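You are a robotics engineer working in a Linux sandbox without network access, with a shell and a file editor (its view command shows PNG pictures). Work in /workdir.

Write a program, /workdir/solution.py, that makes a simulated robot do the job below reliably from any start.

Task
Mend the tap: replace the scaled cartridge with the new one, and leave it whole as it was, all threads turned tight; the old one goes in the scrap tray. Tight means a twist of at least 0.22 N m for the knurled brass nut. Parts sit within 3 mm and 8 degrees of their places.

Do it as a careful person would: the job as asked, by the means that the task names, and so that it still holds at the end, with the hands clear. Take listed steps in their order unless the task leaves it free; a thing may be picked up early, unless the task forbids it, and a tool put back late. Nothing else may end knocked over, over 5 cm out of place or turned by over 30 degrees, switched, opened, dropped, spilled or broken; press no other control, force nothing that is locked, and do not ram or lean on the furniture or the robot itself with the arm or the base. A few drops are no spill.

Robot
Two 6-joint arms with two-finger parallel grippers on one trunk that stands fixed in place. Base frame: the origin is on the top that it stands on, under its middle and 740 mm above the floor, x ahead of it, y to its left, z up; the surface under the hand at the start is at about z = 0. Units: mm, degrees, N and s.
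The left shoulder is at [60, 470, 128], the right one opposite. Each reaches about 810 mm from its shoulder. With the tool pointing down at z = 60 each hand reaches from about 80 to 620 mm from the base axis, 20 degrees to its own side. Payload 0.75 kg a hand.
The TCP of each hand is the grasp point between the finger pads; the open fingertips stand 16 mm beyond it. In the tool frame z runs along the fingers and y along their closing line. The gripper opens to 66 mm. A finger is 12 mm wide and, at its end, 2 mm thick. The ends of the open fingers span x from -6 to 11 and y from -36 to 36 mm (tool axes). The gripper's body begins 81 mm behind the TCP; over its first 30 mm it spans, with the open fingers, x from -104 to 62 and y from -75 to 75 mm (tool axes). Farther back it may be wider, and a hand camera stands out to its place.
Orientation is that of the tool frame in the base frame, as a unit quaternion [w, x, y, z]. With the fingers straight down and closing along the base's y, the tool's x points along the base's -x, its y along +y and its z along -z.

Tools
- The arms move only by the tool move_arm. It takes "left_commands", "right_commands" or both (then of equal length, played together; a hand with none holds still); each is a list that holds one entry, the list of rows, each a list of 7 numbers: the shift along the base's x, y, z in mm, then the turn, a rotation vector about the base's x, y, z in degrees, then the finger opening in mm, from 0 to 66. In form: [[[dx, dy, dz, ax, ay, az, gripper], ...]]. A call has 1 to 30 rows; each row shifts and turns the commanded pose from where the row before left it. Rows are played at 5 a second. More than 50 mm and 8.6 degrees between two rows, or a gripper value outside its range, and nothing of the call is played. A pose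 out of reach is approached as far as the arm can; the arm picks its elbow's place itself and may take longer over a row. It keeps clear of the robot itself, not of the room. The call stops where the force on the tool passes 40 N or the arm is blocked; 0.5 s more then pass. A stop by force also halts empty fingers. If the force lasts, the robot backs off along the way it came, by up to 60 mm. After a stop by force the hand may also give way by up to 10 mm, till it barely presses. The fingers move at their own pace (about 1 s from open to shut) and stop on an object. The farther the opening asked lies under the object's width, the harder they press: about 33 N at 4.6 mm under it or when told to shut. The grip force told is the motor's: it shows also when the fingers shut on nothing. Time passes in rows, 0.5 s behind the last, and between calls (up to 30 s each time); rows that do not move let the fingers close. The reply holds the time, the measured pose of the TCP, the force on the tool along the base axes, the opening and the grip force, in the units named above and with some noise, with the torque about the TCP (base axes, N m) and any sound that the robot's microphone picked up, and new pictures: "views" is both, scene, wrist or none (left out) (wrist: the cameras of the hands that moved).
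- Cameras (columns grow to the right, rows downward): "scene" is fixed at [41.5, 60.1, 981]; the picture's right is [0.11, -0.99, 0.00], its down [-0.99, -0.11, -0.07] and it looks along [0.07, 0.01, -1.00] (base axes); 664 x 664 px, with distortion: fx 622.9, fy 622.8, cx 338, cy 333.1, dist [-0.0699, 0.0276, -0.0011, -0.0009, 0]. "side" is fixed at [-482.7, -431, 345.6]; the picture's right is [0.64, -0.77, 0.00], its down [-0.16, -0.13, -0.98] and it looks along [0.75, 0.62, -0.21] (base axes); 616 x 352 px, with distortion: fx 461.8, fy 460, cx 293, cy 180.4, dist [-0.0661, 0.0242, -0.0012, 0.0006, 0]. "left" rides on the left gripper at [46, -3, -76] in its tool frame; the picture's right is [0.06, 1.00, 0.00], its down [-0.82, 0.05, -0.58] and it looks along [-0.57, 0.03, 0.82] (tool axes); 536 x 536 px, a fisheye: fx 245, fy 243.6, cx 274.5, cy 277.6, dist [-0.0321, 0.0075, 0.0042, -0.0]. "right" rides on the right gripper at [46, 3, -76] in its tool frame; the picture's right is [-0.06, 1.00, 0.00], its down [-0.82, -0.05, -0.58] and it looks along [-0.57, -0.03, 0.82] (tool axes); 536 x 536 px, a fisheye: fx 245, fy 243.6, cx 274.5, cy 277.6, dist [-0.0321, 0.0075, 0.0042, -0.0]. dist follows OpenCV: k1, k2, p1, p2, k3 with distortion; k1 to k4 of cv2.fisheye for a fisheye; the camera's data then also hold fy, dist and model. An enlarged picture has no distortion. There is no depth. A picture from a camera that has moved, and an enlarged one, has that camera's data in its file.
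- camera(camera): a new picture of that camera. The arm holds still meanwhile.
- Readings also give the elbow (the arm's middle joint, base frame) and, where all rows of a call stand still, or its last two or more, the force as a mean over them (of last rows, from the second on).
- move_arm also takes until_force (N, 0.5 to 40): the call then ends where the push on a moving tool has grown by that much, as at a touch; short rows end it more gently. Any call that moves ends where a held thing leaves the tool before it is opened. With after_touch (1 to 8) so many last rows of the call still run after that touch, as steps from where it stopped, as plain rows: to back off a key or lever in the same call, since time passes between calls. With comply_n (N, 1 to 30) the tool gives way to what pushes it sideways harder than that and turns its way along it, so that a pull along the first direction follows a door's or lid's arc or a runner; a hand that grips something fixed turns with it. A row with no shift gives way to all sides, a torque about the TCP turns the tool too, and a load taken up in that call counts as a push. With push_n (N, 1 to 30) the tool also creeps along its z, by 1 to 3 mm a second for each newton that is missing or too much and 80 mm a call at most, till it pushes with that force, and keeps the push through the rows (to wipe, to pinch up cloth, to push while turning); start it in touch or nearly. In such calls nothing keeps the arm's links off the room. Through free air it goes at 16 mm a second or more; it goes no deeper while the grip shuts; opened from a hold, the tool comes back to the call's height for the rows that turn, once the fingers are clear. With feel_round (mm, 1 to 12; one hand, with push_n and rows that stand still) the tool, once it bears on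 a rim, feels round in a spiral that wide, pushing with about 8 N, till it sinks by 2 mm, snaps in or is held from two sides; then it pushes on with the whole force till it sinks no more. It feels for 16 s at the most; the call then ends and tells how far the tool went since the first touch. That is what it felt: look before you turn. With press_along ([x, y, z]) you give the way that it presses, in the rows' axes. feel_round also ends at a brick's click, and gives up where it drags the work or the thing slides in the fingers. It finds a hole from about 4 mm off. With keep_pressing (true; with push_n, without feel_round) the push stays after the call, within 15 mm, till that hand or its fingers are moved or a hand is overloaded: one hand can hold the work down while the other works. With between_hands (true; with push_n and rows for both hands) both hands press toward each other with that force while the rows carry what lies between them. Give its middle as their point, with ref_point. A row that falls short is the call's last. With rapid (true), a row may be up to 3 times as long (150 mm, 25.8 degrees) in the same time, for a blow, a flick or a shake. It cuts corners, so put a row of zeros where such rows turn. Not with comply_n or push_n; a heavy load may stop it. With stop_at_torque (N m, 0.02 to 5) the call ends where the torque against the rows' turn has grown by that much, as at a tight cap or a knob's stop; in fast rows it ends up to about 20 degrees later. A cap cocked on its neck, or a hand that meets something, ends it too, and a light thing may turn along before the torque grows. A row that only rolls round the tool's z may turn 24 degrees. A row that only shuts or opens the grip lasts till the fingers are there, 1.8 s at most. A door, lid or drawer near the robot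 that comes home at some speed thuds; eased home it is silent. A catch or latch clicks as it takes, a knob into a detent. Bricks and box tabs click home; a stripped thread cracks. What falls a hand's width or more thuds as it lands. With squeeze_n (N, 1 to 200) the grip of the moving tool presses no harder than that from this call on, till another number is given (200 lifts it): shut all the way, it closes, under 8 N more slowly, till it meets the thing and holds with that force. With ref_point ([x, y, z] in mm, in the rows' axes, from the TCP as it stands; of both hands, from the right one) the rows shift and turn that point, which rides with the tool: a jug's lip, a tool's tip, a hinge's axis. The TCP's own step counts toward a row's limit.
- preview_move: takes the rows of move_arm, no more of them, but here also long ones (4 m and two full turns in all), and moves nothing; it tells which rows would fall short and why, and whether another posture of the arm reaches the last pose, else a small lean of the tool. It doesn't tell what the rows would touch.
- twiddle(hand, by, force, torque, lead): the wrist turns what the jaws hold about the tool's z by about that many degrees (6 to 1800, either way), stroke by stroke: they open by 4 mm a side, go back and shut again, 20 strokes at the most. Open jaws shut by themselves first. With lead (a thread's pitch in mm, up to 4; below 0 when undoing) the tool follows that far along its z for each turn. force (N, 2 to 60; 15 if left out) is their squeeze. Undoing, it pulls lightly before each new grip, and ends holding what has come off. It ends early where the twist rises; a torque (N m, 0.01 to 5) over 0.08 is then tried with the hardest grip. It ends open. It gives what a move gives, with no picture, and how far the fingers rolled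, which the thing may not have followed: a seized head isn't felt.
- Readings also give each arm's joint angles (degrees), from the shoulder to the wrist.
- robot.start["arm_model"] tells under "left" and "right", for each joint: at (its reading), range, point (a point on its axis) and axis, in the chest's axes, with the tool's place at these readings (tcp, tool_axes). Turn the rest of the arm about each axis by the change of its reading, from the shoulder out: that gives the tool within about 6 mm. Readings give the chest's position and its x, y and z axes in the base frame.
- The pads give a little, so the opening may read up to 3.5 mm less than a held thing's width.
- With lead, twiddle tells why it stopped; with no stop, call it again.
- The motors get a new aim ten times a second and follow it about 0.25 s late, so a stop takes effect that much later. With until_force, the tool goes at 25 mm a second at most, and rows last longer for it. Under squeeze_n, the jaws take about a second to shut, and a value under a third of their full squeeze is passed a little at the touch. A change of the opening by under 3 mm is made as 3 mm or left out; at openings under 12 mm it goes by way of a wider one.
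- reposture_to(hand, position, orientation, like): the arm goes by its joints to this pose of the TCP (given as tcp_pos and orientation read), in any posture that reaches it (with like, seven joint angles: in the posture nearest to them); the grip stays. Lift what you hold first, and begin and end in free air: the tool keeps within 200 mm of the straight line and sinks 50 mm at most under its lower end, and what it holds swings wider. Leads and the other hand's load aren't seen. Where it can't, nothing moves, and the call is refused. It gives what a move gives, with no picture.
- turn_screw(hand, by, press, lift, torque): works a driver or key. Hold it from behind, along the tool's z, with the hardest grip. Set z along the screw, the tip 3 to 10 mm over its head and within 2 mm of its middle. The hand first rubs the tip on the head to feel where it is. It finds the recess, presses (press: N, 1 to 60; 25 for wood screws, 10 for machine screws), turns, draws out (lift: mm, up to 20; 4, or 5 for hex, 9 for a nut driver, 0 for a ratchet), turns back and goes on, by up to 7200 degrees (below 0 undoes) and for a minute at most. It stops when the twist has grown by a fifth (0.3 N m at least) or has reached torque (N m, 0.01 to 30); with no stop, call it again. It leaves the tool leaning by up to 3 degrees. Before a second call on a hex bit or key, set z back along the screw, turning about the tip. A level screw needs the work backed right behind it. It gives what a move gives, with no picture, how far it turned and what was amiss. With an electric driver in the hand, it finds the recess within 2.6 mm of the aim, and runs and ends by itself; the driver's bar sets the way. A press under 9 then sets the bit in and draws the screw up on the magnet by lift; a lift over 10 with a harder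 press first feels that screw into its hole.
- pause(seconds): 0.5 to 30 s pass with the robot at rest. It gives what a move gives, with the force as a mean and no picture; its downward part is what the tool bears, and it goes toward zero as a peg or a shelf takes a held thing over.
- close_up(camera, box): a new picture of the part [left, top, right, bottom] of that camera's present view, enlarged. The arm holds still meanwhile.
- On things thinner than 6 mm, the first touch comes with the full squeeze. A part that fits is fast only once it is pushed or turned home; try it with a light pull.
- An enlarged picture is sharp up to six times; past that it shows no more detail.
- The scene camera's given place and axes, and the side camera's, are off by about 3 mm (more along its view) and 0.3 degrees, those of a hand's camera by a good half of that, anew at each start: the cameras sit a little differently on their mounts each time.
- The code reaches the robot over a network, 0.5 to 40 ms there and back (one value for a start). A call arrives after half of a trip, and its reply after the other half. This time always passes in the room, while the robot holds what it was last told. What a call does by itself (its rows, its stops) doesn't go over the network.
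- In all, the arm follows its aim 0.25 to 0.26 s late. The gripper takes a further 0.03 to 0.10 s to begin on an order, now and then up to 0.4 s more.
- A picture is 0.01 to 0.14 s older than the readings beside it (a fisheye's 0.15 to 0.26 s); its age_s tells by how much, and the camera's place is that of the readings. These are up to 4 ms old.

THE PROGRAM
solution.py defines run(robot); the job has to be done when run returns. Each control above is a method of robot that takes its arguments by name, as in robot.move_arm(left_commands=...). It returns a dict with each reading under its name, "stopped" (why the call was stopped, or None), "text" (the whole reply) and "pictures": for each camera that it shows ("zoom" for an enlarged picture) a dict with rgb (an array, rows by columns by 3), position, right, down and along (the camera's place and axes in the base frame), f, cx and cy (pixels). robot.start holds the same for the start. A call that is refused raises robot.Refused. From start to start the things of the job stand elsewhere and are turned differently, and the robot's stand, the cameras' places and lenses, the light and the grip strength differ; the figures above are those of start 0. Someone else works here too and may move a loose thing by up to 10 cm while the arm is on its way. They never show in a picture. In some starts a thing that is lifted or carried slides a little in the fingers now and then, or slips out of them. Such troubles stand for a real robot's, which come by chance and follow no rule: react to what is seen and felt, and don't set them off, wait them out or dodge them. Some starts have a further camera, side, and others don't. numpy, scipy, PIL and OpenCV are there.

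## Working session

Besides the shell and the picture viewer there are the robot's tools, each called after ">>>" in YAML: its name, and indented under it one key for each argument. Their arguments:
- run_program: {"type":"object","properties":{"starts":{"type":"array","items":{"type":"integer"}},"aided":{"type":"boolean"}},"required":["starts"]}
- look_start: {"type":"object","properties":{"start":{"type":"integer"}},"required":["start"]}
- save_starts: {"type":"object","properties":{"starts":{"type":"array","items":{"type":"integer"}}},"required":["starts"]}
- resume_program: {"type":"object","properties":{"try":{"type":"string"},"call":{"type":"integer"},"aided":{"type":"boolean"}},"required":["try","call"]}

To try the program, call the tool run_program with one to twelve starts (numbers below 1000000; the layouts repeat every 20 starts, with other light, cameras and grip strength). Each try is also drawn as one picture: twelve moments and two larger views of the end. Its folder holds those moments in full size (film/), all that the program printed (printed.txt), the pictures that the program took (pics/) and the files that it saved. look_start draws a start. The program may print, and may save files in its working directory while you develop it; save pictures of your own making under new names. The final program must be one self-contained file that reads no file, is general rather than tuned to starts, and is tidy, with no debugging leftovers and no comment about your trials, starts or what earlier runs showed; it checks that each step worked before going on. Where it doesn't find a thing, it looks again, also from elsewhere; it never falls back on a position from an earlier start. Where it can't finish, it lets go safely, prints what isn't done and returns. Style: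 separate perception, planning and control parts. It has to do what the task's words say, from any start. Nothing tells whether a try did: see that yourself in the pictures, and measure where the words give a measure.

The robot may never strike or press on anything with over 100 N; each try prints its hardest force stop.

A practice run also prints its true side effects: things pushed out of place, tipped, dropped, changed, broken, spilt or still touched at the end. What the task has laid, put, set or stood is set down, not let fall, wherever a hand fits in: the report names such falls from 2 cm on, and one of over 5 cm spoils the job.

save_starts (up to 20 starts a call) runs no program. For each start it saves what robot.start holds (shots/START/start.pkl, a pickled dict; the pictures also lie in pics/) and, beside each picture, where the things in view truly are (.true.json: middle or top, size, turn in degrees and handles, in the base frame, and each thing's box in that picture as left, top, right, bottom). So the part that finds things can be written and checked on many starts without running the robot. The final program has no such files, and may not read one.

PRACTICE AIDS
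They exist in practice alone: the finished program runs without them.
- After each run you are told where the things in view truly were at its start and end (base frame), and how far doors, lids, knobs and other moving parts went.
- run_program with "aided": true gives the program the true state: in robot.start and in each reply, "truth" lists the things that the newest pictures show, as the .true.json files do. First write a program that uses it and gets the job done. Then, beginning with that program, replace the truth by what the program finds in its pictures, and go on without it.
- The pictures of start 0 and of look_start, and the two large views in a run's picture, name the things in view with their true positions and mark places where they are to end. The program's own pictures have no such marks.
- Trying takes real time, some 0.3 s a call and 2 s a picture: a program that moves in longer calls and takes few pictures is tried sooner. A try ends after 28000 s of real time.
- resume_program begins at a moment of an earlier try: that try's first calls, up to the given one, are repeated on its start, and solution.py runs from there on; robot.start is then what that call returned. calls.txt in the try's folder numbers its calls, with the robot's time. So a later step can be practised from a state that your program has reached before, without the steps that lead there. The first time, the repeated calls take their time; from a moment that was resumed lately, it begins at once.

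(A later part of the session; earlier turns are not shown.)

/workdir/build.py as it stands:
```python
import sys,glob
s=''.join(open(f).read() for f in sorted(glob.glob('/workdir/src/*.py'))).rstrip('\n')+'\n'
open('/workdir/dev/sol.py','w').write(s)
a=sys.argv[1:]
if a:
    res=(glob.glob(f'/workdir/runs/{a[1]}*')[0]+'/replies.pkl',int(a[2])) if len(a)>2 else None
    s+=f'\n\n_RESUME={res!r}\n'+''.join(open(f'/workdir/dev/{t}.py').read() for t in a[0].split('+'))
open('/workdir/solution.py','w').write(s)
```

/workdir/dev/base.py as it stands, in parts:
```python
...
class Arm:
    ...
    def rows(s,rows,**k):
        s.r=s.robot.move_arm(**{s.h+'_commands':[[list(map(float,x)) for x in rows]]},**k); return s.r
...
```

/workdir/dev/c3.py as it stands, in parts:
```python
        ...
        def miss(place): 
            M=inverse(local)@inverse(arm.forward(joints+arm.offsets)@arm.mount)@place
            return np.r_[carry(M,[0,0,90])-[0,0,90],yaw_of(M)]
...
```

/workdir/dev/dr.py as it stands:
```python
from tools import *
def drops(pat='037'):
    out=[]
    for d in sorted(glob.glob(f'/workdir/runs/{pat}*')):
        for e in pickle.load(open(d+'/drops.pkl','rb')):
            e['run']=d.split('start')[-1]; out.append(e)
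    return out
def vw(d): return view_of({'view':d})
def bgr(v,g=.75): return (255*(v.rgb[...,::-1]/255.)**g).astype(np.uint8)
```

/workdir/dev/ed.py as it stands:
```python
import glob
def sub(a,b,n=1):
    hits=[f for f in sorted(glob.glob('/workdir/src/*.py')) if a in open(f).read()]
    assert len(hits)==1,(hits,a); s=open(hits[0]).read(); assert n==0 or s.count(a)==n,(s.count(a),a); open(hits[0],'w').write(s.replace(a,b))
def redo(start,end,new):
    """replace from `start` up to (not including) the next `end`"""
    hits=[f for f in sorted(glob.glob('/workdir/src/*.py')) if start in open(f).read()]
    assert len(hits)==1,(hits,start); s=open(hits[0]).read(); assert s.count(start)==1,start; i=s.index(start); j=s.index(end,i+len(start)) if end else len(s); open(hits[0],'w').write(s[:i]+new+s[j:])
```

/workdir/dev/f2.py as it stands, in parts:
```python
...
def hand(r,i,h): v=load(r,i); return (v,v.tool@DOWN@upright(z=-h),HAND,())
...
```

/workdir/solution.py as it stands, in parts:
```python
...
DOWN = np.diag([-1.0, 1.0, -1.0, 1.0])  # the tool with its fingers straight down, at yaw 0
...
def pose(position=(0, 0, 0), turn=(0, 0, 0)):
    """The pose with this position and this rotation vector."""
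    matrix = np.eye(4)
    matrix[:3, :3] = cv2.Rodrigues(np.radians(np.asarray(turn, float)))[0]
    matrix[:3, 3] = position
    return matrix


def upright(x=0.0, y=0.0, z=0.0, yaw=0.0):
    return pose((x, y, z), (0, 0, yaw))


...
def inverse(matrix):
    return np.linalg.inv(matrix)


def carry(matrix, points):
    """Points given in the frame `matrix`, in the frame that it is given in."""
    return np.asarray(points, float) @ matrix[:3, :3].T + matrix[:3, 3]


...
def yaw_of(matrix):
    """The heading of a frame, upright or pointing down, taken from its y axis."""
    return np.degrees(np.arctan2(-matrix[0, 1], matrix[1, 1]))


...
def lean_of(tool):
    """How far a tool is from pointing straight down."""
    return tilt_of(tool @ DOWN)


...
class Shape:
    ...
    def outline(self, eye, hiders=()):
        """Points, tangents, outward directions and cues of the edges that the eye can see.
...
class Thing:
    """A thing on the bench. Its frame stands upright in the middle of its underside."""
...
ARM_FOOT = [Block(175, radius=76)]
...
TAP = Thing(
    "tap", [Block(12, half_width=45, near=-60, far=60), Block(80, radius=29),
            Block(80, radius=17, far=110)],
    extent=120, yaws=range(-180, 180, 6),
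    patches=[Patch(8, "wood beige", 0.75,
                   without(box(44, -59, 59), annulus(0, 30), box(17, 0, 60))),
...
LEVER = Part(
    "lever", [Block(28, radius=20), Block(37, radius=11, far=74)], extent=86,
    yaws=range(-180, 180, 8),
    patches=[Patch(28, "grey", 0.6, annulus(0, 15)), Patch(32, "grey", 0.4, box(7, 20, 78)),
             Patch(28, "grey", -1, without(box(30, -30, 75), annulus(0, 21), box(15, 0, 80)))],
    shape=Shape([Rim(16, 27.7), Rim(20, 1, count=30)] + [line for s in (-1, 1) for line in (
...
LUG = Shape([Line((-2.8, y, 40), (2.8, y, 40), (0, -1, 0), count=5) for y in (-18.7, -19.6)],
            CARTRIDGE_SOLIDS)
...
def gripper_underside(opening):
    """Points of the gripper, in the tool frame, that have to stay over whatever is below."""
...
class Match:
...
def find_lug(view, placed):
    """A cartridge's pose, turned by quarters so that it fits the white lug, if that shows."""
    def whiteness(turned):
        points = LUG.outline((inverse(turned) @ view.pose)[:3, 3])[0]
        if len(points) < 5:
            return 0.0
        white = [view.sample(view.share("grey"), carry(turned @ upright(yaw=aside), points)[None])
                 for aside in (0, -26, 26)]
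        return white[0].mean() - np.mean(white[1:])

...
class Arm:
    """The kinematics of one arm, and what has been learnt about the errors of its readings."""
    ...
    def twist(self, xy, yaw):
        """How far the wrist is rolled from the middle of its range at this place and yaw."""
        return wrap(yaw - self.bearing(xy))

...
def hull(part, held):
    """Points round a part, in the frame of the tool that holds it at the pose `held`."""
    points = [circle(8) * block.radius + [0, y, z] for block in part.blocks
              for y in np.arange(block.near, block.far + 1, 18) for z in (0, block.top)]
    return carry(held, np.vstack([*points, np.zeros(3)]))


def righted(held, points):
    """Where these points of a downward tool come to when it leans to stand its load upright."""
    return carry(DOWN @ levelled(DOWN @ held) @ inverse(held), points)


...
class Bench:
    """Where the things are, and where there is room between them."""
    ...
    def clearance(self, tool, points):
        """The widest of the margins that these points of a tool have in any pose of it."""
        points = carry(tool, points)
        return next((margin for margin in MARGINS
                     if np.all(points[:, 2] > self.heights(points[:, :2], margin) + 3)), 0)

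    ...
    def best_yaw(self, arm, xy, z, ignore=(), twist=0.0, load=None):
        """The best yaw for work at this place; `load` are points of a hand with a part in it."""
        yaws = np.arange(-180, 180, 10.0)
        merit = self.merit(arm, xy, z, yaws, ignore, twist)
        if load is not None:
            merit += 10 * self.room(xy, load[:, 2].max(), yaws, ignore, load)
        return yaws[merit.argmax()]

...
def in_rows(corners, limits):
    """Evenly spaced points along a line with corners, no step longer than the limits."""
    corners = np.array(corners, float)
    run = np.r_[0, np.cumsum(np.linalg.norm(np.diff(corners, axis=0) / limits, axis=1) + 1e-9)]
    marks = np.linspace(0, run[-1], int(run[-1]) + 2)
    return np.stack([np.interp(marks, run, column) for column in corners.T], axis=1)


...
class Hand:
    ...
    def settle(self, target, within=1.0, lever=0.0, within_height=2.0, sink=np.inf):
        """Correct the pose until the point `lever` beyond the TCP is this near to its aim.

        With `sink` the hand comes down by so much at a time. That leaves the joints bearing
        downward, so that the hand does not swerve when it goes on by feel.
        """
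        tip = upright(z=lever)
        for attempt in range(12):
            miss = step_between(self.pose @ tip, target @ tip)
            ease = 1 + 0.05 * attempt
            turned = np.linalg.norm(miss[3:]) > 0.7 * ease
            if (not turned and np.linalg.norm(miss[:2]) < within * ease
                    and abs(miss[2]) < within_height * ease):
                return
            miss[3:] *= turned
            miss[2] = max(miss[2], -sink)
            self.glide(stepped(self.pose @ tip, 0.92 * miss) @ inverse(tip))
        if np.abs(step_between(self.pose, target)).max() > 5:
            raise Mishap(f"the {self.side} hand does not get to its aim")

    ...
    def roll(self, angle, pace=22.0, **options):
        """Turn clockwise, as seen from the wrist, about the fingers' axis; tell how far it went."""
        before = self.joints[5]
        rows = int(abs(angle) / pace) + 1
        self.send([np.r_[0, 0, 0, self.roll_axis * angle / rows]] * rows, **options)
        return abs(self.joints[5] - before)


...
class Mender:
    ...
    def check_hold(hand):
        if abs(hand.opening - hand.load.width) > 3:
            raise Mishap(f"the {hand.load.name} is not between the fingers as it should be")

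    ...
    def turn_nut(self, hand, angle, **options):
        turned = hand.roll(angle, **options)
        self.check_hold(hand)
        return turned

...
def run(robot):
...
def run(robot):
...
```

>>> run_program:
  starts: [240,241,242,243,244,245,246,247,248,249,250,251]

```text
start 240: the program ran to its end; ended at 594 s after 353 calls; force stops 0; side effects: none; picture: runs/074_start240/film.png
truly, at the start (base frame, mm): cartridge middle [201.0, -24.0, 43.0], turned 81.0 degrees; chrome dome cover middle [121.0, 50.0, 87.0], turned -180.0 degrees; chrome tap lever middle [121.0, 82.0, 135.0], turned 180.0 degrees; scrap tray top [183.0, -117.0, 4.0], turned -2.0 degrees; tap leaflet middle [416.0, 16.0, 133.0], turned -100.0 degrees; scrap tray middle [183.0, -117.0, 15.0], turned -2.0 degrees
truly, at the end (base frame, mm): cartridge middle [121.0, 49.0, 91.0], turned 180.0 degrees; chrome dome cover middle [121.0, 50.0, 87.0], turned -177.0 degrees; chrome tap lever middle [120.0, 82.0, 135.0], turned -179.0 degrees; scaled cartridge middle [182.0, -120.0, 47.0], turned 160.0 degrees; scrap tray top [183.0, -117.0, 4.0], turned -2.0 degrees
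The tap is mended.

start 241: the program ran to its end; ended at 597 s after 362 calls; force stops 0; side effects: none; picture: runs/074_start241/film.png
truly, at the start (base frame, mm): cartridge middle [251.0, -23.0, 43.0], turned 18.0 degrees; chrome dome cover middle [121.0, 0.0, 87.0], turned -180.0 degrees; chrome tap lever middle [121.0, 32.0, 135.0], turned -180.0 degrees; scrap tray top [68.0, -247.0, 4.0], turned -55.0 degrees; tap leaflet middle [428.0, 90.0, 133.0], turned -96.0 degrees; scrap tray middle [68.0, -247.0, 15.0], turned -55.0 degrees
truly, at the end (base frame, mm): cartridge middle [121.0, -2.0, 91.0], turned 180.0 degrees; chrome dome cover middle [121.0, 0.0, 87.0], turned -179.0 degrees; chrome tap lever middle [121.0, 32.0, 135.0], turned -179.0 degrees; scaled cartridge middle [68.0, -251.0, 47.0], turned -180.0 degrees; scrap tray top [68.0, -247.0, 4.0], turned -55.0 degrees; scrap tray middle [68.0, -247.0, 15.0], turned -55.0 degrees
The tap is mended.

start 242: the program ran to its end; ended at 695 s after 431 calls; force stops 0; side effects: none; picture: runs/074_start242/film.png
truly, at the start (base frame, mm): cartridge middle [120.0, -122.0, 43.0], turned -86.0 degrees; chrome dome cover middle [271.0, 50.0, 87.0], turned -180.0 degrees; chrome tap lever middle [271.0, 82.0, 135.0], turned -180.0 degrees; scrap tray top [248.0, -272.0, 4.0], turned -91.0 degrees; scrap tray middle [248.0, -272.0, 15.0], turned -91.0 degrees; tap leaflet middle [577.0, 22.0, 133.0], turned -102.0 degrees
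truly, at the end (base frame, mm): cartridge middle [271.0, 49.0, 91.0], turned -179.0 degrees; chrome dome cover middle [271.0, 50.0, 87.0], turned 179.0 degrees; chrome tap lever middle [271.0, 82.0, 135.0], turned -180.0 degrees; scaled cartridge middle [246.0, -274.0, 47.0], turned 141.0 degrees; scrap tray top [248.0, -272.0, 4.0], turned -91.0 degrees; scrap tray middle [248.0, -272.0, 15.0], turned -91.0 degrees
The tap is mended.

start 243: the program ran to its end; ended at 646 s after 381 calls; force stops 0; side effects: none; picture: runs/074_start243/film.png
truly, at the start (base frame, mm): cartridge middle [189.0, -22.0, 43.0], turned 65.0 degrees; chrome dome cover middle [221.0, 100.0, 87.0], turned -180.0 degrees; chrome tap lever middle [221.0, 132.0, 135.0], turned -180.0 degrees; scrap tray top [258.0, -172.0, 4.0], turned -111.0 degrees; scrap tray middle [258.0, -172.0, 15.0], turned -111.0 degrees; tap leaflet middle [522.0, 313.0, 133.0], turned -108.0 degrees
truly, at the end (base frame, mm): cartridge middle [221.0, 99.0, 91.0], turned -180.0 degrees; chrome dome cover middle [221.0, 100.0, 87.0], turned 178.0 degrees; chrome tap lever middle [220.0, 132.0, 135.0], turned -179.0 degrees; scaled cartridge middle [258.0, -175.0, 47.0], turned 149.0 degrees; scrap tray top [258.0, -172.0, 4.0], turned -111.0 degrees; tap leaflet middle [522.0, 313.0, 133.0], turned -108.0 degrees; scrap tray middle [258.0, -172.0, 15.0], turned -111.0 degrees
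  the ring does not stand where it was
The tap is mended.

start 244: the program ran to its end; ended at 690 s after 409 calls; force stops 0; side effects: none; picture: runs/074_start244/film.png
truly, at the start (base frame, mm): cartridge middle [280.0, -47.0, 43.0], turned -145.0 degrees; chrome dome cover middle [221.0, 50.0, 87.0], turned -180.0 degrees; chrome tap lever middle [221.0, 82.0, 135.0], turned 180.0 degrees; scrap tray top [211.0, -273.0, 4.0], turned -92.0 degrees; tap leaflet middle [439.0, 258.0, 133.0], turned -83.0 degrees; scrap tray middle [211.0, -273.0, 15.0], turned -92.0 degrees
truly, at the end (base frame, mm): cartridge middle [221.0, 49.0, 91.0], turned -180.0 degrees; chrome dome cover middle [221.0, 50.0, 87.0], turned 177.0 degrees; chrome tap lever middle [221.0, 82.0, 135.0], turned -179.0 degrees; scaled cartridge middle [205.0, -276.0, 47.0], turned 141.0 degrees; scrap tray top [211.0, -273.0, 4.0], turned -92.0 degrees; tap leaflet middle [439.0, 258.0, 133.0], turned -83.0 degrees; scrap tray middle [211.0, -273.0, 15.0], turned -92.0 degrees
  the ring does not stand where it was
The tap is mended.

start 245: the program ran to its end; ended at 656 s after 389 calls; force stops 0; side effects: none; picture: runs/074_start245/film.png
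truly, at the start (base frame, mm): cartridge middle [119.0, -29.0, 43.0], turned -45.0 degrees; chrome dome cover middle [271.0, 100.0, 87.0], turned -180.0 degrees; chrome tap lever middle [271.0, 132.0, 135.0], turned 180.0 degrees; scrap tray top [377.0, -146.0, 4.0], turned -125.0 degrees; scrap tray middle [377.0, -146.0, 15.0], turned -125.0 degrees; tap leaflet middle [488.0, 309.0, 133.0], turned -99.0 degrees
truly, at the end (base frame, mm): cartridge middle [271.0, 99.0, 91.0], turned 180.0 degrees; chrome dome cover middle [271.0, 100.0, 87.0], turned -180.0 degrees; chrome tap lever middle [270.0, 132.0, 135.0], turned -179.0 degrees; scaled cartridge middle [375.0, -147.0, 47.0], turned 140.0 degrees; scrap tray top [377.0, -146.0, 4.0], turned -125.0 degrees; tap leaflet middle [488.0, 309.0, 133.0], turned -99.0 degrees
  the new cartridge has shifted in the fingers
The tap is mended.

start 246: the program ran to its end; ended at 567 s after 350 calls; force stops 0; side effects: none; picture: runs/074_start246/film.png
truly, at the start (base frame, mm): cartridge middle [158.0, -1.0, 43.0], turned -128.0 degrees; chrome dome cover middle [121.0, 100.0, 87.0], turned -180.0 degrees; chrome tap lever middle [121.0, 132.0, 135.0], turned 180.0 degrees; scrap tray top [123.0, -162.0, 4.0], turned -89.0 degrees; tap leaflet middle [460.0, 332.0, 133.0], turned -69.0 degrees
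truly, at the end (base frame, mm): cartridge middle [121.0, 99.0, 91.0], turned 180.0 degrees; chrome dome cover middle [121.0, 100.0, 87.0], turned -177.0 degrees; chrome tap lever middle [121.0, 132.0, 135.0], turned -180.0 degrees; scaled cartridge middle [122.0, -166.0, 47.0], turned 171.0 degrees; scrap tray top [123.0, -162.0, 4.0], turned -89.0 degrees; tap leaflet middle [460.0, 332.0, 133.0], turned -69.0 degrees
The tap is mended.

start 247: the program ran to its end; ended at 633 s after 388 calls; force stops 0; side effects: none; picture: runs/074_start247/film.png
truly, at the start (base frame, mm): cartridge middle [194.0, -145.0, 43.0], turned 36.0 degrees; chrome dome cover middle [221.0, 0.0, 87.0], turned -180.0 degrees; chrome tap lever middle [221.0, 32.0, 135.0], turned -180.0 degrees; scrap tray top [224.0, -308.0, 4.0], turned -108.0 degrees; tap leaflet middle [441.0, 103.0, 133.0], turned -108.0 degrees; scrap tray middle [224.0, -308.0, 15.0], turned -108.0 degrees
truly, at the end (base frame, mm): cartridge middle [221.0, -1.0, 91.0], turned 179.0 degrees; chrome dome cover middle [221.0, 0.0, 87.0], turned 176.0 degrees; chrome tap lever middle [222.0, 32.0, 135.0], turned 179.0 degrees; scaled cartridge middle [226.0, -308.0, 47.0], turned 129.0 degrees; scrap tray top [224.0, -307.0, 4.0], turned -108.0 degrees; scrap tray middle [224.0, -307.0, 15.0], turned -108.0 degrees
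The tap is mended.

start 248: the program ran to its end; ended at 622 s after 375 calls; force stops 0; side effects: none; picture: runs/074_start248/film.png
truly, at the start (base frame, mm): cartridge middle [149.0, 88.0, 43.0], turned -117.0 degrees; chrome dome cover middle [271.0, 100.0, 87.0], turned -180.0 degrees; chrome tap lever middle [271.0, 132.0, 135.0], turned -180.0 degrees; scrap tray top [267.0, -133.0, 4.0], turned -81.0 degrees; tap leaflet middle [495.0, 309.0, 133.0], turned -90.0 degrees; scrap tray middle [267.0, -133.0, 15.0], turned -81.0 degrees
truly, at the end (base frame, mm): cartridge middle [271.0, 99.0, 91.0], turned 180.0 degrees; chrome dome cover middle [271.0, 100.0, 87.0], turned -180.0 degrees; chrome tap lever middle [270.0, 132.0, 135.0], turned -178.0 degrees; scaled cartridge middle [263.0, -136.0, 47.0], turned 151.0 degrees; scrap tray top [267.0, -133.0, 4.0], turned -81.0 degrees; tap leaflet middle [495.0, 309.0, 133.0], turned -90.0 degrees
The tap is mended.

start 249: the program ran to its end; ended at 605 s after 364 calls; force stops 0; side effects: none; picture: runs/074_start249/film.png
truly, at the start (base frame, mm): cartridge middle [207.0, 20.0, 43.0], turned 7.0 degrees; chrome dome cover middle [271.0, 100.0, 87.0], turned -180.0 degrees; chrome tap lever middle [271.0, 132.0, 135.0], turned 180.0 degrees; scrap tray top [349.0, -110.0, 4.0], turned 83.0 degrees; scrap tray middle [349.0, -110.0, 15.0], turned 83.0 degrees; tap leaflet middle [609.0, 193.0, 133.0], turned -96.0 degrees
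truly, at the end (base frame, mm): cartridge middle [271.0, 99.0, 91.0], turned 180.0 degrees; chrome dome cover middle [271.0, 100.0, 87.0], turned 180.0 degrees; chrome tap lever middle [271.0, 132.0, 135.0], turned 179.0 degrees; scaled cartridge middle [349.0, -111.0, 47.0], turned 141.0 degrees; scrap tray top [349.0, -110.0, 4.0], turned 83.0 degrees
The tap is mended.

start 250: the program ran to its end; ended at 622 s after 380 calls; force stops 0; side effects: none; picture: runs/074_start250/film.png
truly, at the start (base frame, mm): cartridge middle [302.0, 137.0, 43.0], turned 23.0 degrees; chrome dome cover middle [171.0, 100.0, 87.0], turned -180.0 degrees; chrome tap lever middle [171.0, 132.0, 135.0], turned 180.0 degrees; scrap tray top [116.0, -171.0, 4.0], turned 125.0 degrees; tap leaflet middle [464.0, 115.0, 133.0], turned -90.0 degrees
truly, at the end (base frame, mm): cartridge middle [171.0, 99.0, 91.0], turned 180.0 degrees; chrome dome cover middle [171.0, 100.0, 87.0], turned -179.0 degrees; chrome tap lever middle [171.0, 132.0, 135.0], turned -180.0 degrees; scaled cartridge middle [116.0, -172.0, 47.0], turned 170.0 degrees; scrap tray top [116.0, -171.0, 4.0], turned 125.0 degrees
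The tap is mended.

start 251: the program ran to its end; ended at 606 s after 367 calls; force stops 0; side effects: none; picture: runs/074_start251/film.png
truly, at the start (base frame, mm): cartridge middle [5.0, -92.0, 43.0], turned 13.0 degrees; chrome dome cover middle [171.0, 50.0, 87.0], turned -180.0 degrees; chrome tap lever middle [171.0, 82.0, 135.0], turned -180.0 degrees; scrap tray top [276.0, -134.0, 4.0], turned -55.0 degrees; tap leaflet middle [446.0, 267.0, 133.0], turned -82.0 degrees; scrap tray middle [276.0, -134.0, 15.0], turned -55.0 degrees
truly, at the end (base frame, mm): cartridge middle [171.0, 49.0, 91.0], turned 176.0 degrees; chrome dome cover middle [171.0, 50.0, 87.0], turned -180.0 degrees; chrome tap lever middle [172.0, 82.0, 135.0], turned 179.0 degrees; scaled cartridge middle [274.0, -137.0, 47.0], turned 148.0 degrees; scrap tray top [276.0, -134.0, 4.0], turned -55.0 degrees; tap leaflet middle [446.0, 267.0, 133.0], turned -82.0 degrees
The tap is mended.
```

```bash
cd /workdir; python build.py; python -m pyflakes solution.py 2>&1 | head; python -m pycodestyle --max-line-length=100 solution.py 2>&1 | head -5; cd dev; cat > a.py <<'E'
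from dr import *
st=pickle.load(open(sorted(glob.glob('/workdir/shots/*/start.pkl'))[0],'rb'))
arm=Arm(st,'left'); b=Bench(); b.places[TAP]=upright(166,47); b.places[Thing('a',ARM_FOOT)]=upright(*arm.shoulder[:2])
for swing in (0,24,-24):
    held=pose((0,0,9),(0,swing,0))@inverse(upright(z=18,yaw=-90)@DOWN)
    und=np.vstack([gripper_underside(38),hull(LEVER,held)]); xy=np.array([60.,160])
    for name,load in (('old',hull(LEVER,held)),('new',righted(held,und))):
        yaw=b.best_yaw(arm,xy,18,twist=arm.twist(np.array([166,47.]),-91),load=load)
        lp=upright(*xy,0,yaw)@DOWN@held; tool=upright(*xy,4,yaw_of(lp))@inverse(held)
        print(swing,name,yaw,'handle pitch',round(np.degrees(np.arcsin((DOWN@held)[2,1]))),'lean',round(lean_of(tool)),'clear',b.clearance(tool,gripper_underside(38)[24:]))
E
python a.py; grep -n "^class Arm" -A75 ../solution.py | sed -n 14,70p
```

```text
python3.13: No module named pyflakes
python3.13: No module named pycodestyle
0 old -110.0 handle pitch 0 lean 0 clear 22
0 new -110.0 handle pitch 0 lean 0 clear 22
24 old -110.0 handle pitch 24 lean 24 clear 22
24 new -110.0 handle pitch 24 lean 24 clear 22
-24 old -110.0 handle pitch -24 lean 24 clear 0
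-24 new -160.0 handle pitch -24 lean 24 clear 22
917-        self.span = np.linalg.norm(elbow - self.shoulder) + np.linalg.norm(wrist - elbow)
918-        self.hand_length = np.linalg.norm(self.tool[:3, 3] - wrist)
919-        self.given_mount = inverse(read_tool(start, side)) @ View(start["pictures"][side]).pose
920-        self.forget()
921-
922-    def forget(self):
923-        self.offsets = np.zeros(6)  # true joint angles less their readings
924-        self.mount = self.finger_mount = self.given_mount  # the camera in the tool frame
925-        self.sightings = []  # joint readings, the tap in the camera's frame, and its weights
926-        self.tap = None  # the place of the tap that agrees best with them
927-
928-    def forward(self, joints, with_jacobian=False):
929-        chain, axes, points = np.eye(4), [], []
930-        for axis, point, angle in zip(self.axes, self.points, joints - self.rest):
931-            axes.append(chain[:3, :3] @ axis)
932-            points.append(carry(chain, point))
933-            link = pose(turn=axis * angle)
934-            link[:3, 3] = point - link[:3, :3] @ point
935-            chain = chain @ link
936-        tool = chain @ self.tool
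937-        if not with_jacobian:
938-            return tool
939-        return tool, np.c_[np.radians(np.cross(axes, tool[:3, 3] - np.array(points))), axes].T
940-
941-    def solve(self, target, joints):
942-        """The joint angles nearest to `joints` that bring the tool to `target`."""
943-        joints = np.array(joints, float)
944-        for _ in range(25):
945-            tool, jacobian = self.forward(joints, with_jacobian=True)
946-            change = np.linalg.solve(jacobian.T @ jacobian + 1e-4 * np.eye(6),
947-                                     jacobian.T @ step_between(tool, target))
948-            largest = np.abs(change).max()
949-            joints += change * 15 / max(largest, 15)
950-            if largest < 1e-3:
951-                break
952-        return joints
953-
954-    def bearing(self, xy):
955-        away = np.asarray(xy, float)[..., :2] - self.shoulder[:2]
956-        return np.degrees(np.arctan2(away[..., 1], away[..., 0]))
957-
958-    def twist(self, xy, yaw):
959-        """How far the wrist is rolled from the middle of its range at this place and yaw."""
960-        return wrap(yaw - self.bearing(xy))
961-
962-    def ceiling(self, xy):
963-        """The greatest height that the downward tool reaches in comfort over these places."""
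964-        radius = np.linalg.norm(np.asarray(xy, float)[..., :2] - self.shoulder[:2], axis=-1)
965-        rise = np.sqrt(np.maximum((self.span - 18) ** 2 - radius ** 2, 0))
966-        height = self.shoulder[2] + rise - self.hand_length
967-        return np.where((radius > 135) & (rise > 0), np.minimum(height, 340), -np.inf)
968-
969-    def reaches(self, poses):
970-        """Whether the tool can go through these poses, of which the first is a downward one."""
971-        place, joints = poses[0][:3, 3], self.rest
972-        yaws = self.bearing(place) + np.linspace(0, self.twist(place, yaw_of(poses[0])), 3)
973-        for target in [upright(*place, yaw) @ DOWN for yaw in yaws] + poses[1:]:
```

```bash
cd /workdir/dev; cat > e.py <<'E'
from ed import *
sub('''        chain, axes, points = np.eye(4), [], []''','''        moved, axes, points = np.eye(4), [], []''')
sub('axes.append(chain[:3, :3] @ axis)','axes.append(moved[:3, :3] @ axis)')
sub('points.append(carry(chain, point))','points.append(carry(moved, point))')
sub('            chain = chain @ link','            moved = moved @ link')
sub('tool = chain @ self.tool','tool = moved @ self.tool')
sub('''    def whiteness(turned):
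        points = LUG.outline((inverse(turned) @''','''    def whiteness(option):
        points = LUG.outline((inverse(option) @''')
sub('carry(turned @ upright(yaw=aside)','carry(option @ upright(yaw=aside)')
sub('            turned = np.linalg.norm(miss[3:]) > 0.7 * ease\n            if (not turned and','            askew = np.linalg.norm(miss[3:]) > 0.7 * ease\n            if (not askew and')
sub('miss[3:] *= turned','miss[3:] *= askew')
sub('''        turned = hand.roll(angle, **options)
        self.check_hold(hand)
        return turned''','''        rolled = hand.roll(angle, **options)
        self.check_hold(hand)
        return rolled''')
E
python e.py; cd ..; python build.py; python - <<'E'
import ast,re,collections,builtins
s=open('/workdir/solution.py').read(); t=ast.parse(s)
words=collections.Counter(re.findall(r'[A-Za-z_]\w*',s))
top=set()
for n in ast.walk(t):
    if isinstance(n,(ast.FunctionDef,ast.ClassDef)) and words[n.name]<2: print('unused',n.name)
for n in t.body:
    if isinstance(n,(ast.FunctionDef,ast.ClassDef)): top.add(n.name)
    elif isinstance(n,ast.Assign):
        for x in ast.walk(n.targets[0]):
            if isinstance(x,ast.Name):
                top.add(x.id)
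                if words[x.id]<2: print('unused',x.id)
    elif isinstance(n,(ast.Import,ast.ImportFrom)):
        for a in n.names:
            top.add(a.asname or a.name)
            if words[a.asname or a.name]<2: print('unused import',a.name)
for f in ast.walk(t):
    if isinstance(f,ast.FunctionDef):
        st={x.id for x in ast.walk(f) if isinstance(x,ast.Name) and isinstance(x.ctx,ast.Store)}|{a.arg for a in f.args.args}
        ld={x.id for x in ast.walk(f) if isinstance(x,ast.Name) and isinstance(x.ctx,ast.Load)}
        if st&top: print('shadow',f.name,st&top)
        if st-ld-{'self','_'}: print('unused local',f.name,st-ld-{'self','_'})
E
awk 'length>100' solution.py; grep -n -i "open(\|pickle\|truth\|trial\|start [0-9]\|debug" solution.py | head; wc solution.py
```

```text
shadow in_rows {'run'}
719:    """Draw each trial change of pose to the edges near it; give the best, with its quality."""
740:    for trials, least_reach, widths in ((60, 4, (6, 5, 4, 3, 3, 2, 2, 1.5, 1.5, 1, 1)),
746:        changes = np.vstack([np.zeros(6), random.multivariate_normal(STILL, covariance, trials)])
845:            trial = self.judge(self.turned(best[2], turn), shifts)
846:            best = trial if trial[0] > best[0] else best
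858:                trials = [self.judge(upright(*self.point[:2], z, yaw) @ placed, shifts)
860:                found += sorted(trials, key=SCORE, reverse=True)[:2]
  2375  13091 110121 solution.py
```

```bash
cd /workdir/dev; cat > e.py <<'E'
from ed import *
sub('''    run = np.r_[0, np.cumsum(np.linalg.norm(np.diff(corners, axis=0) / limits, axis=1) + 1e-9)]
    marks = np.linspace(0, run[-1], int(run[-1]) + 2)
    return np.stack([np.interp(marks, run, column)''','''    rows = np.r_[0, np.cumsum(np.linalg.norm(np.diff(corners, axis=0) / limits, axis=1) + 1e-9)]
    marks = np.linspace(0, rows[-1], int(rows[-1]) + 2)
    return np.stack([np.interp(marks, rows, column)''')
E
python e.py; cd ..; python build.py; awk 'length>100' solution.py; python -c "import ast;ast.parse(open('solution.py').read())"; cp -r src src_v60; cp solution.py final_v60.py; md5sum solution.py
```

```text
3307419969f828c2436731b15239edd6  solution.py
```

>>> run_program:
  starts: [252,253,254,255,256,257,258,259,260,261,262,263]

```text
start 252: the program ran to its end; ended at 580 s after 360 calls; force stops 0; side effects: none; picture: runs/075_start252/film.png
truly, at the start (base frame, mm): cartridge middle [285.0, 149.0, 43.0], turned -146.0 degrees; chrome dome cover middle [171.0, 100.0, 87.0], turned -180.0 degrees; chrome tap lever middle [171.0, 132.0, 135.0], turned 180.0 degrees; scrap tray top [112.0, -143.0, 4.0], turned -68.0 degrees; tap leaflet middle [468.0, 133.0, 133.0], turned -95.0 degrees
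truly, at the end (base frame, mm): cartridge middle [171.0, 99.0, 91.0], turned -179.0 degrees; chrome dome cover middle [171.0, 100.0, 87.0], turned -179.0 degrees; chrome tap lever middle [169.0, 132.0, 135.0], turned -177.0 degrees; scaled cartridge middle [114.0, -145.0, 47.0], turned 170.0 degrees; scrap tray top [112.0, -143.0, 4.0], turned -68.0 degrees
find the things
take off the lever
take off the dome cover
take off the nut
take off the ring
put the scaled cartridge into the scrap tray
fit the new cartridge
fit the ring
fit the nut
fit the dome cover
fit the lever
move the hands clear
The tap is mended.

start 253: the program ran to its end; ended at 594 s after 383 calls; force stops 0; side effects: none; picture: runs/075_start253/film.png
truly, at the start (base frame, mm): cartridge middle [174.0, 118.0, 43.0], turned 171.0 degrees; chrome dome cover middle [271.0, 100.0, 87.0], turned -180.0 degrees; chrome tap lever middle [271.0, 132.0, 135.0], turned 180.0 degrees; scrap tray top [288.0, -104.0, 4.0], turned 24.0 degrees; tap leaflet middle [507.0, 155.0, 133.0], turned -90.0 degrees
truly, at the end (base frame, mm): cartridge middle [271.0, 99.0, 91.0], turned -179.0 degrees; chrome dome cover middle [271.0, 100.0, 87.0], turned 180.0 degrees; chrome tap lever middle [270.0, 132.0, 135.0], turned -178.0 degrees; scaled cartridge middle [285.0, -107.0, 47.0], turned 150.0 degrees; scrap tray top [288.0, -104.0, 4.0], turned 24.0 degrees
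find the things
take off the lever
take off the dome cover
take off the nut
take off the ring
put the scaled cartridge into the scrap tray
fit the new cartridge
fit the ring
fit the nut
fit the dome cover
fit the lever
move the hands clear
The tap is mended.

start 254: the program ran to its end; ended at 597 s after 370 calls; force stops 0; side effects: none; picture: runs/075_start254/film.png
truly, at the start (base frame, mm): cartridge middle [385.0, -82.0, 43.0], turned -154.0 degrees; chrome dome cover middle [271.0, 0.0, 87.0], turned -180.0 degrees; chrome tap lever middle [271.0, 32.0, 135.0], turned -180.0 degrees; scrap tray top [249.0, -162.0, 4.0], turned 5.0 degrees; scrap tray middle [249.0, -162.0, 15.0], turned 5.0 degrees; tap leaflet middle [528.0, 210.0, 133.0], turned -88.0 degrees
truly, at the end (base frame, mm): cartridge middle [271.0, -1.0, 91.0], turned 180.0 degrees; chrome dome cover middle [271.0, 0.0, 87.0], turned 174.0 degrees; chrome tap lever middle [271.0, 32.0, 135.0], turned -180.0 degrees; scaled cartridge middle [251.0, -163.0, 47.0], turned 150.0 degrees; scrap tray top [249.0, -162.0, 4.0], turned 5.0 degrees; scrap tray middle [249.0, -162.0, 15.0], turned 5.0 degrees; tap leaflet middle [528.0, 210.0, 133.0], turned -88.0 degrees
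find the things
take off the lever
take off the dome cover
take off the nut
take off the ring
put the scaled cartridge into the scrap tray
fit the new cartridge
fit the ring
fit the nut
fit the dome cover
fit the lever
move the hands clear
The tap is mended.

start 255: the program ran to its end; ended at 660 s after 397 calls; force stops 0; side effects: none; picture: runs/075_start255/film.png
truly, at the start (base frame, mm): cartridge middle [106.0, -45.0, 43.0], turned 159.0 degrees; chrome dome cover middle [221.0, 50.0, 87.0], turned -180.0 degrees; chrome tap lever middle [221.0, 82.0, 135.0], turned 180.0 degrees; scrap tray top [276.0, -107.0, 4.0], turned -94.0 degrees; tap leaflet middle [463.0, 78.0, 133.0], turned -89.0 degrees; scrap tray middle [276.0, -107.0, 15.0], turned -94.0 degrees
truly, at the end (base frame, mm): cartridge middle [221.0, 49.0, 91.0], turned -180.0 degrees; chrome dome cover middle [221.0, 50.0, 87.0], turned -180.0 degrees; chrome tap lever middle [220.0, 82.0, 135.0], turned -178.0 degrees; scaled cartridge middle [277.0, -108.0, 47.0], turned -120.0 degrees; scrap tray top [276.0, -107.0, 4.0], turned -94.0 degrees
find the things
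take off the lever
take off the dome cover
take off the nut
take off the ring
put the scaled cartridge into the scrap tray
  the left arm stopped: stopped in row 8 (left hand): the held thing left the tool; the commanded pose is now the measured one
fit the new cartridge
fit the ring
fit the nut
fit the dome cover
fit the lever
  the lever has shifted in the fingers
  the left arm stopped: the arm would meet the robot's body
move the hands clear
The tap is mended.

start 256: the program ran to its end; ended at 760 s after 446 calls; force stops 0; side effects: none; picture: runs/075_start256/film.png
truly, at the start (base frame, mm): cartridge middle [332.0, -26.0, 43.0], turned -69.0 degrees; chrome dome cover middle [271.0, 50.0, 87.0], turned -180.0 degrees; chrome tap lever middle [271.0, 82.0, 135.0], turned 180.0 degrees; scrap tray top [190.0, -223.0, 4.0], turned -89.0 degrees; scrap tray middle [190.0, -223.0, 15.0], turned -89.0 degrees; tap leaflet middle [655.0, 32.0, 133.0], turned -86.0 degrees
truly, at the end (base frame, mm): cartridge middle [271.0, 48.0, 91.0], turned 180.0 degrees; chrome dome cover middle [271.0, 50.0, 87.0], turned 173.0 degrees; chrome tap lever middle [271.0, 82.0, 135.0], turned 179.0 degrees; scaled cartridge middle [190.0, -227.0, 47.0], turned 150.0 degrees; scrap tray top [190.0, -224.0, 4.0], turned -89.0 degrees; scrap tray middle [190.0, -224.0, 15.0], turned -89.0 degrees
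find the things
take off the lever
take off the dome cover
take off the nut
take off the ring
put the scaled cartridge into the scrap tray
fit the new cartridge
  the right arm stopped: stopped in row 5 (right hand): the held thing left the tool; the commanded pose is now the measured one
fit the ring
fit the nut
fit the dome cover
fit the lever
move the hands clear
The tap is mended.

start 257: the program ran to its end; ended at 568 s after 350 calls; force stops 0; side effects: none; picture: runs/075_start257/film.png
truly, at the start (base frame, mm): cartridge middle [45.0, 216.0, 43.0], turned 125.0 degrees; chrome dome cover middle [121.0, 100.0, 87.0], turned -180.0 degrees; chrome tap lever middle [121.0, 132.0, 135.0], turned 180.0 degrees; scrap tray top [46.0, -159.0, 4.0], turned -62.0 degrees; tap leaflet middle [501.0, 192.0, 133.0], turned -85.0 degrees
truly, at the end (base frame, mm): cartridge middle [121.0, 99.0, 91.0], turned -180.0 degrees; chrome dome cover middle [121.0, 100.0, 87.0], turned -179.0 degrees; chrome tap lever middle [121.0, 132.0, 135.0], turned -179.0 degrees; scaled cartridge middle [47.0, -160.0, 47.0], turned 179.0 degrees; scrap tray top [47.0, -159.0, 4.0], turned -62.0 degrees; tap leaflet middle [501.0, 192.0, 133.0], turned -85.0 degrees
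find the things
take off the lever
take off the dome cover
take off the nut
take off the ring
put the scaled cartridge into the scrap tray
fit the new cartridge
fit the ring
fit the nut
fit the dome cover
fit the lever
move the hands clear
The tap is mended.

start 258: the program ran to its end; ended at 603 s after 377 calls; force stops 0; side effects: none; picture: runs/075_start258/film.png
truly, at the start (base frame, mm): cartridge middle [284.0, 207.0, 43.0], turned 99.0 degrees; chrome dome cover middle [221.0, 50.0, 87.0], turned -180.0 degrees; chrome tap lever middle [221.0, 82.0, 135.0], turned -180.0 degrees; scrap tray top [187.0, -234.0, 4.0], turned -67.0 degrees; scrap tray middle [187.0, -234.0, 15.0], turned -67.0 degrees; tap leaflet middle [575.0, 178.0, 133.0], turned -78.0 degrees
truly, at the end (base frame, mm): cartridge middle [221.0, 49.0, 91.0], turned 180.0 degrees; chrome dome cover middle [221.0, 50.0, 87.0], turned 178.0 degrees; chrome tap lever middle [220.0, 82.0, 135.0], turned -179.0 degrees; scaled cartridge middle [189.0, -240.0, 47.0], turned 150.0 degrees; scrap tray top [186.0, -234.0, 4.0], turned -67.0 degrees; scrap tray middle [186.0, -234.0, 15.0], turned -67.0 degrees
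find the things
take off the lever
take off the dome cover
take off the nut
take off the ring
put the scaled cartridge into the scrap tray
fit the new cartridge
fit the ring
fit the nut
fit the dome cover
fit the lever
move the hands clear
The tap is mended.

start 259: the program ran to its end; ended at 578 s after 359 calls; force stops 0; side effects: none; picture: runs/075_start259/film.png
truly, at the start (base frame, mm): cartridge middle [330.0, 35.0, 43.0], turned 45.0 degrees; chrome dome cover middle [221.0, 100.0, 87.0], turned -180.0 degrees; chrome tap lever middle [221.0, 132.0, 135.0], turned 180.0 degrees; scrap tray top [274.0, -94.0, 4.0], turned 179.0 degrees; tap leaflet middle [528.0, 119.0, 133.0], turned -108.0 degrees
truly, at the end (base frame, mm): cartridge middle [221.0, 98.0, 91.0], turned 180.0 degrees; chrome dome cover middle [221.0, 100.0, 87.0], turned -180.0 degrees; chrome tap lever middle [220.0, 132.0, 135.0], turned -178.0 degrees; scaled cartridge middle [270.0, -92.0, 47.0], turned 151.0 degrees; scrap tray top [274.0, -94.0, 4.0], turned 179.0 degrees
find the things
take off the lever
take off the dome cover
take off the nut
take off the ring
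put the scaled cartridge into the scrap tray
fit the new cartridge
fit the ring
fit the nut
fit the dome cover
fit the lever
move the hands clear
The tap is mended.

start 260: the program ran to its end; ended at 598 s after 361 calls; force stops 0; side effects: none; picture: runs/075_start260/film.png
truly, at the start (base frame, mm): cartridge middle [201.0, -24.0, 43.0], turned 81.0 degrees; chrome dome cover middle [121.0, 50.0, 87.0], turned -180.0 degrees; chrome tap lever middle [121.0, 82.0, 135.0], turned -180.0 degrees; scrap tray top [183.0, -117.0, 4.0], turned -2.0 degrees; tap leaflet middle [416.0, 16.0, 133.0], turned -100.0 degrees; scrap tray middle [183.0, -117.0, 15.0], turned -2.0 degrees
truly, at the end (base frame, mm): cartridge middle [121.0, 49.0, 91.0], turned -180.0 degrees; chrome dome cover middle [121.0, 50.0, 87.0], turned -178.0 degrees; chrome tap lever middle [120.0, 82.0, 135.0], turned -178.0 degrees; scaled cartridge middle [183.0, -121.0, 47.0], turned 159.0 degrees; scrap tray top [183.0, -117.0, 4.0], turned -2.0 degrees
find the things
take off the lever
take off the dome cover
take off the nut
take off the ring
put the scaled cartridge into the scrap tray
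fit the new cartridge
fit the ring
fit the nut
fit the dome cover
fit the lever
move the hands clear
The tap is mended.

start 261: the program ran to its end; ended at 611 s after 368 calls; force stops 0; side effects: none; picture: runs/075_start261/film.png
truly, at the start (base frame, mm): cartridge middle [251.0, -23.0, 43.0], turned 18.0 degrees; chrome dome cover middle [121.0, 0.0, 87.0], turned -180.0 degrees; chrome tap lever middle [121.0, 32.0, 135.0], turned -180.0 degrees; scrap tray top [68.0, -247.0, 4.0], turned -55.0 degrees; tap leaflet middle [428.0, 90.0, 133.0], turned -96.0 degrees; scrap tray middle [68.0, -247.0, 15.0], turned -55.0 degrees
truly, at the end (base frame, mm): cartridge middle [121.0, -1.0, 91.0], turned 179.0 degrees; chrome dome cover middle [121.0, 0.0, 87.0], turned -178.0 degrees; chrome tap lever middle [121.0, 32.0, 135.0], turned 179.0 degrees; scaled cartridge middle [72.0, -251.0, 47.0], turned 180.0 degrees; scrap tray top [68.0, -247.0, 4.0], turned -55.0 degrees; scrap tray middle [68.0, -247.0, 15.0], turned -55.0 degrees
find the things
take off the lever
take off the dome cover
take off the nut
take off the ring
put the scaled cartridge into the scrap tray
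fit the new cartridge
fit the ring
fit the nut
fit the dome cover
fit the lever
move the hands clear
The tap is mended.

start 262: the program ran to its end; ended at 610 s after 392 calls; force stops 0; side effects: none; picture: runs/075_start262/film.png
truly, at the start (base frame, mm): cartridge middle [120.0, -122.0, 43.0], turned -86.0 degrees; chrome dome cover middle [271.0, 50.0, 87.0], turned -180.0 degrees; chrome tap lever middle [271.0, 82.0, 135.0], turned -180.0 degrees; scrap tray top [248.0, -272.0, 4.0], turned -91.0 degrees; scrap tray middle [248.0, -272.0, 15.0], turned -91.0 degrees; tap leaflet middle [577.0, 22.0, 133.0], turned -102.0 degrees
truly, at the end (base frame, mm): cartridge middle [271.0, 49.0, 91.0], turned 180.0 degrees; chrome dome cover middle [271.0, 50.0, 87.0], turned 178.0 degrees; chrome tap lever middle [271.0, 82.0, 135.0], turned -180.0 degrees; scaled cartridge middle [247.0, -273.0, 47.0], turned 140.0 degrees; scrap tray top [248.0, -272.0, 4.0], turned -91.0 degrees; scrap tray middle [248.0, -272.0, 15.0], turned -91.0 degrees
find the things
take off the lever
take off the dome cover
take off the nut
take off the ring
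put the scaled cartridge into the scrap tray
fit the new cartridge
fit the ring
fit the nut
fit the dome cover
fit the lever
move the hands clear
The tap is mended.

start 263: the program ran to its end; ended at 576 s after 367 calls; force stops 0; side effects: none; picture: runs/075_start263/film.png
truly, at the start (base frame, mm): cartridge middle [189.0, -22.0, 43.0], turned 65.0 degrees; chrome dome cover middle [221.0, 100.0, 87.0], turned -180.0 degrees; chrome tap lever middle [221.0, 132.0, 135.0], turned -180.0 degrees; scrap tray top [258.0, -172.0, 4.0], turned -111.0 degrees; tap leaflet middle [522.0, 313.0, 133.0], turned -108.0 degrees; scrap tray middle [258.0, -172.0, 15.0], turned -111.0 degrees
truly, at the end (base frame, mm): cartridge middle [221.0, 99.0, 91.0], turned 178.0 degrees; chrome dome cover middle [221.0, 100.0, 87.0], turned 179.0 degrees; chrome tap lever middle [221.0, 132.0, 135.0], turned -180.0 degrees; scaled cartridge middle [260.0, -175.0, 47.0], turned 149.0 degrees; scrap tray top [258.0, -172.0, 4.0], turned -111.0 degrees; tap leaflet middle [522.0, 313.0, 133.0], turned -108.0 degrees; scrap tray middle [258.0, -172.0, 15.0], turned -111.0 degrees
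find the things
take off the lever
take off the dome cover
take off the nut
take off the ring
put the scaled cartridge into the scrap tray
fit the new cartridge
fit the ring
fit the nut
fit the dome cover
fit the lever
move the hands clear
The tap is mended.
```

```bash
cd /workdir; md5sum solution.py final_v60.py; wc -l solution.py; ls runs | tail -15; grep -n "open(\|pickle\|truth\|imwrite\|\.save(" solution.py | head
```

```text
3307419969f828c2436731b15239edd6  solution.py
3307419969f828c2436731b15239edd6  final_v60.py
2375 solution.py
074_start249
074_start250
074_start251
075_start252
075_start253
075_start254
075_start255
075_start256
075_start257
075_start258
075_start259
075_start260
075_start261
075_start262
075_start263
```

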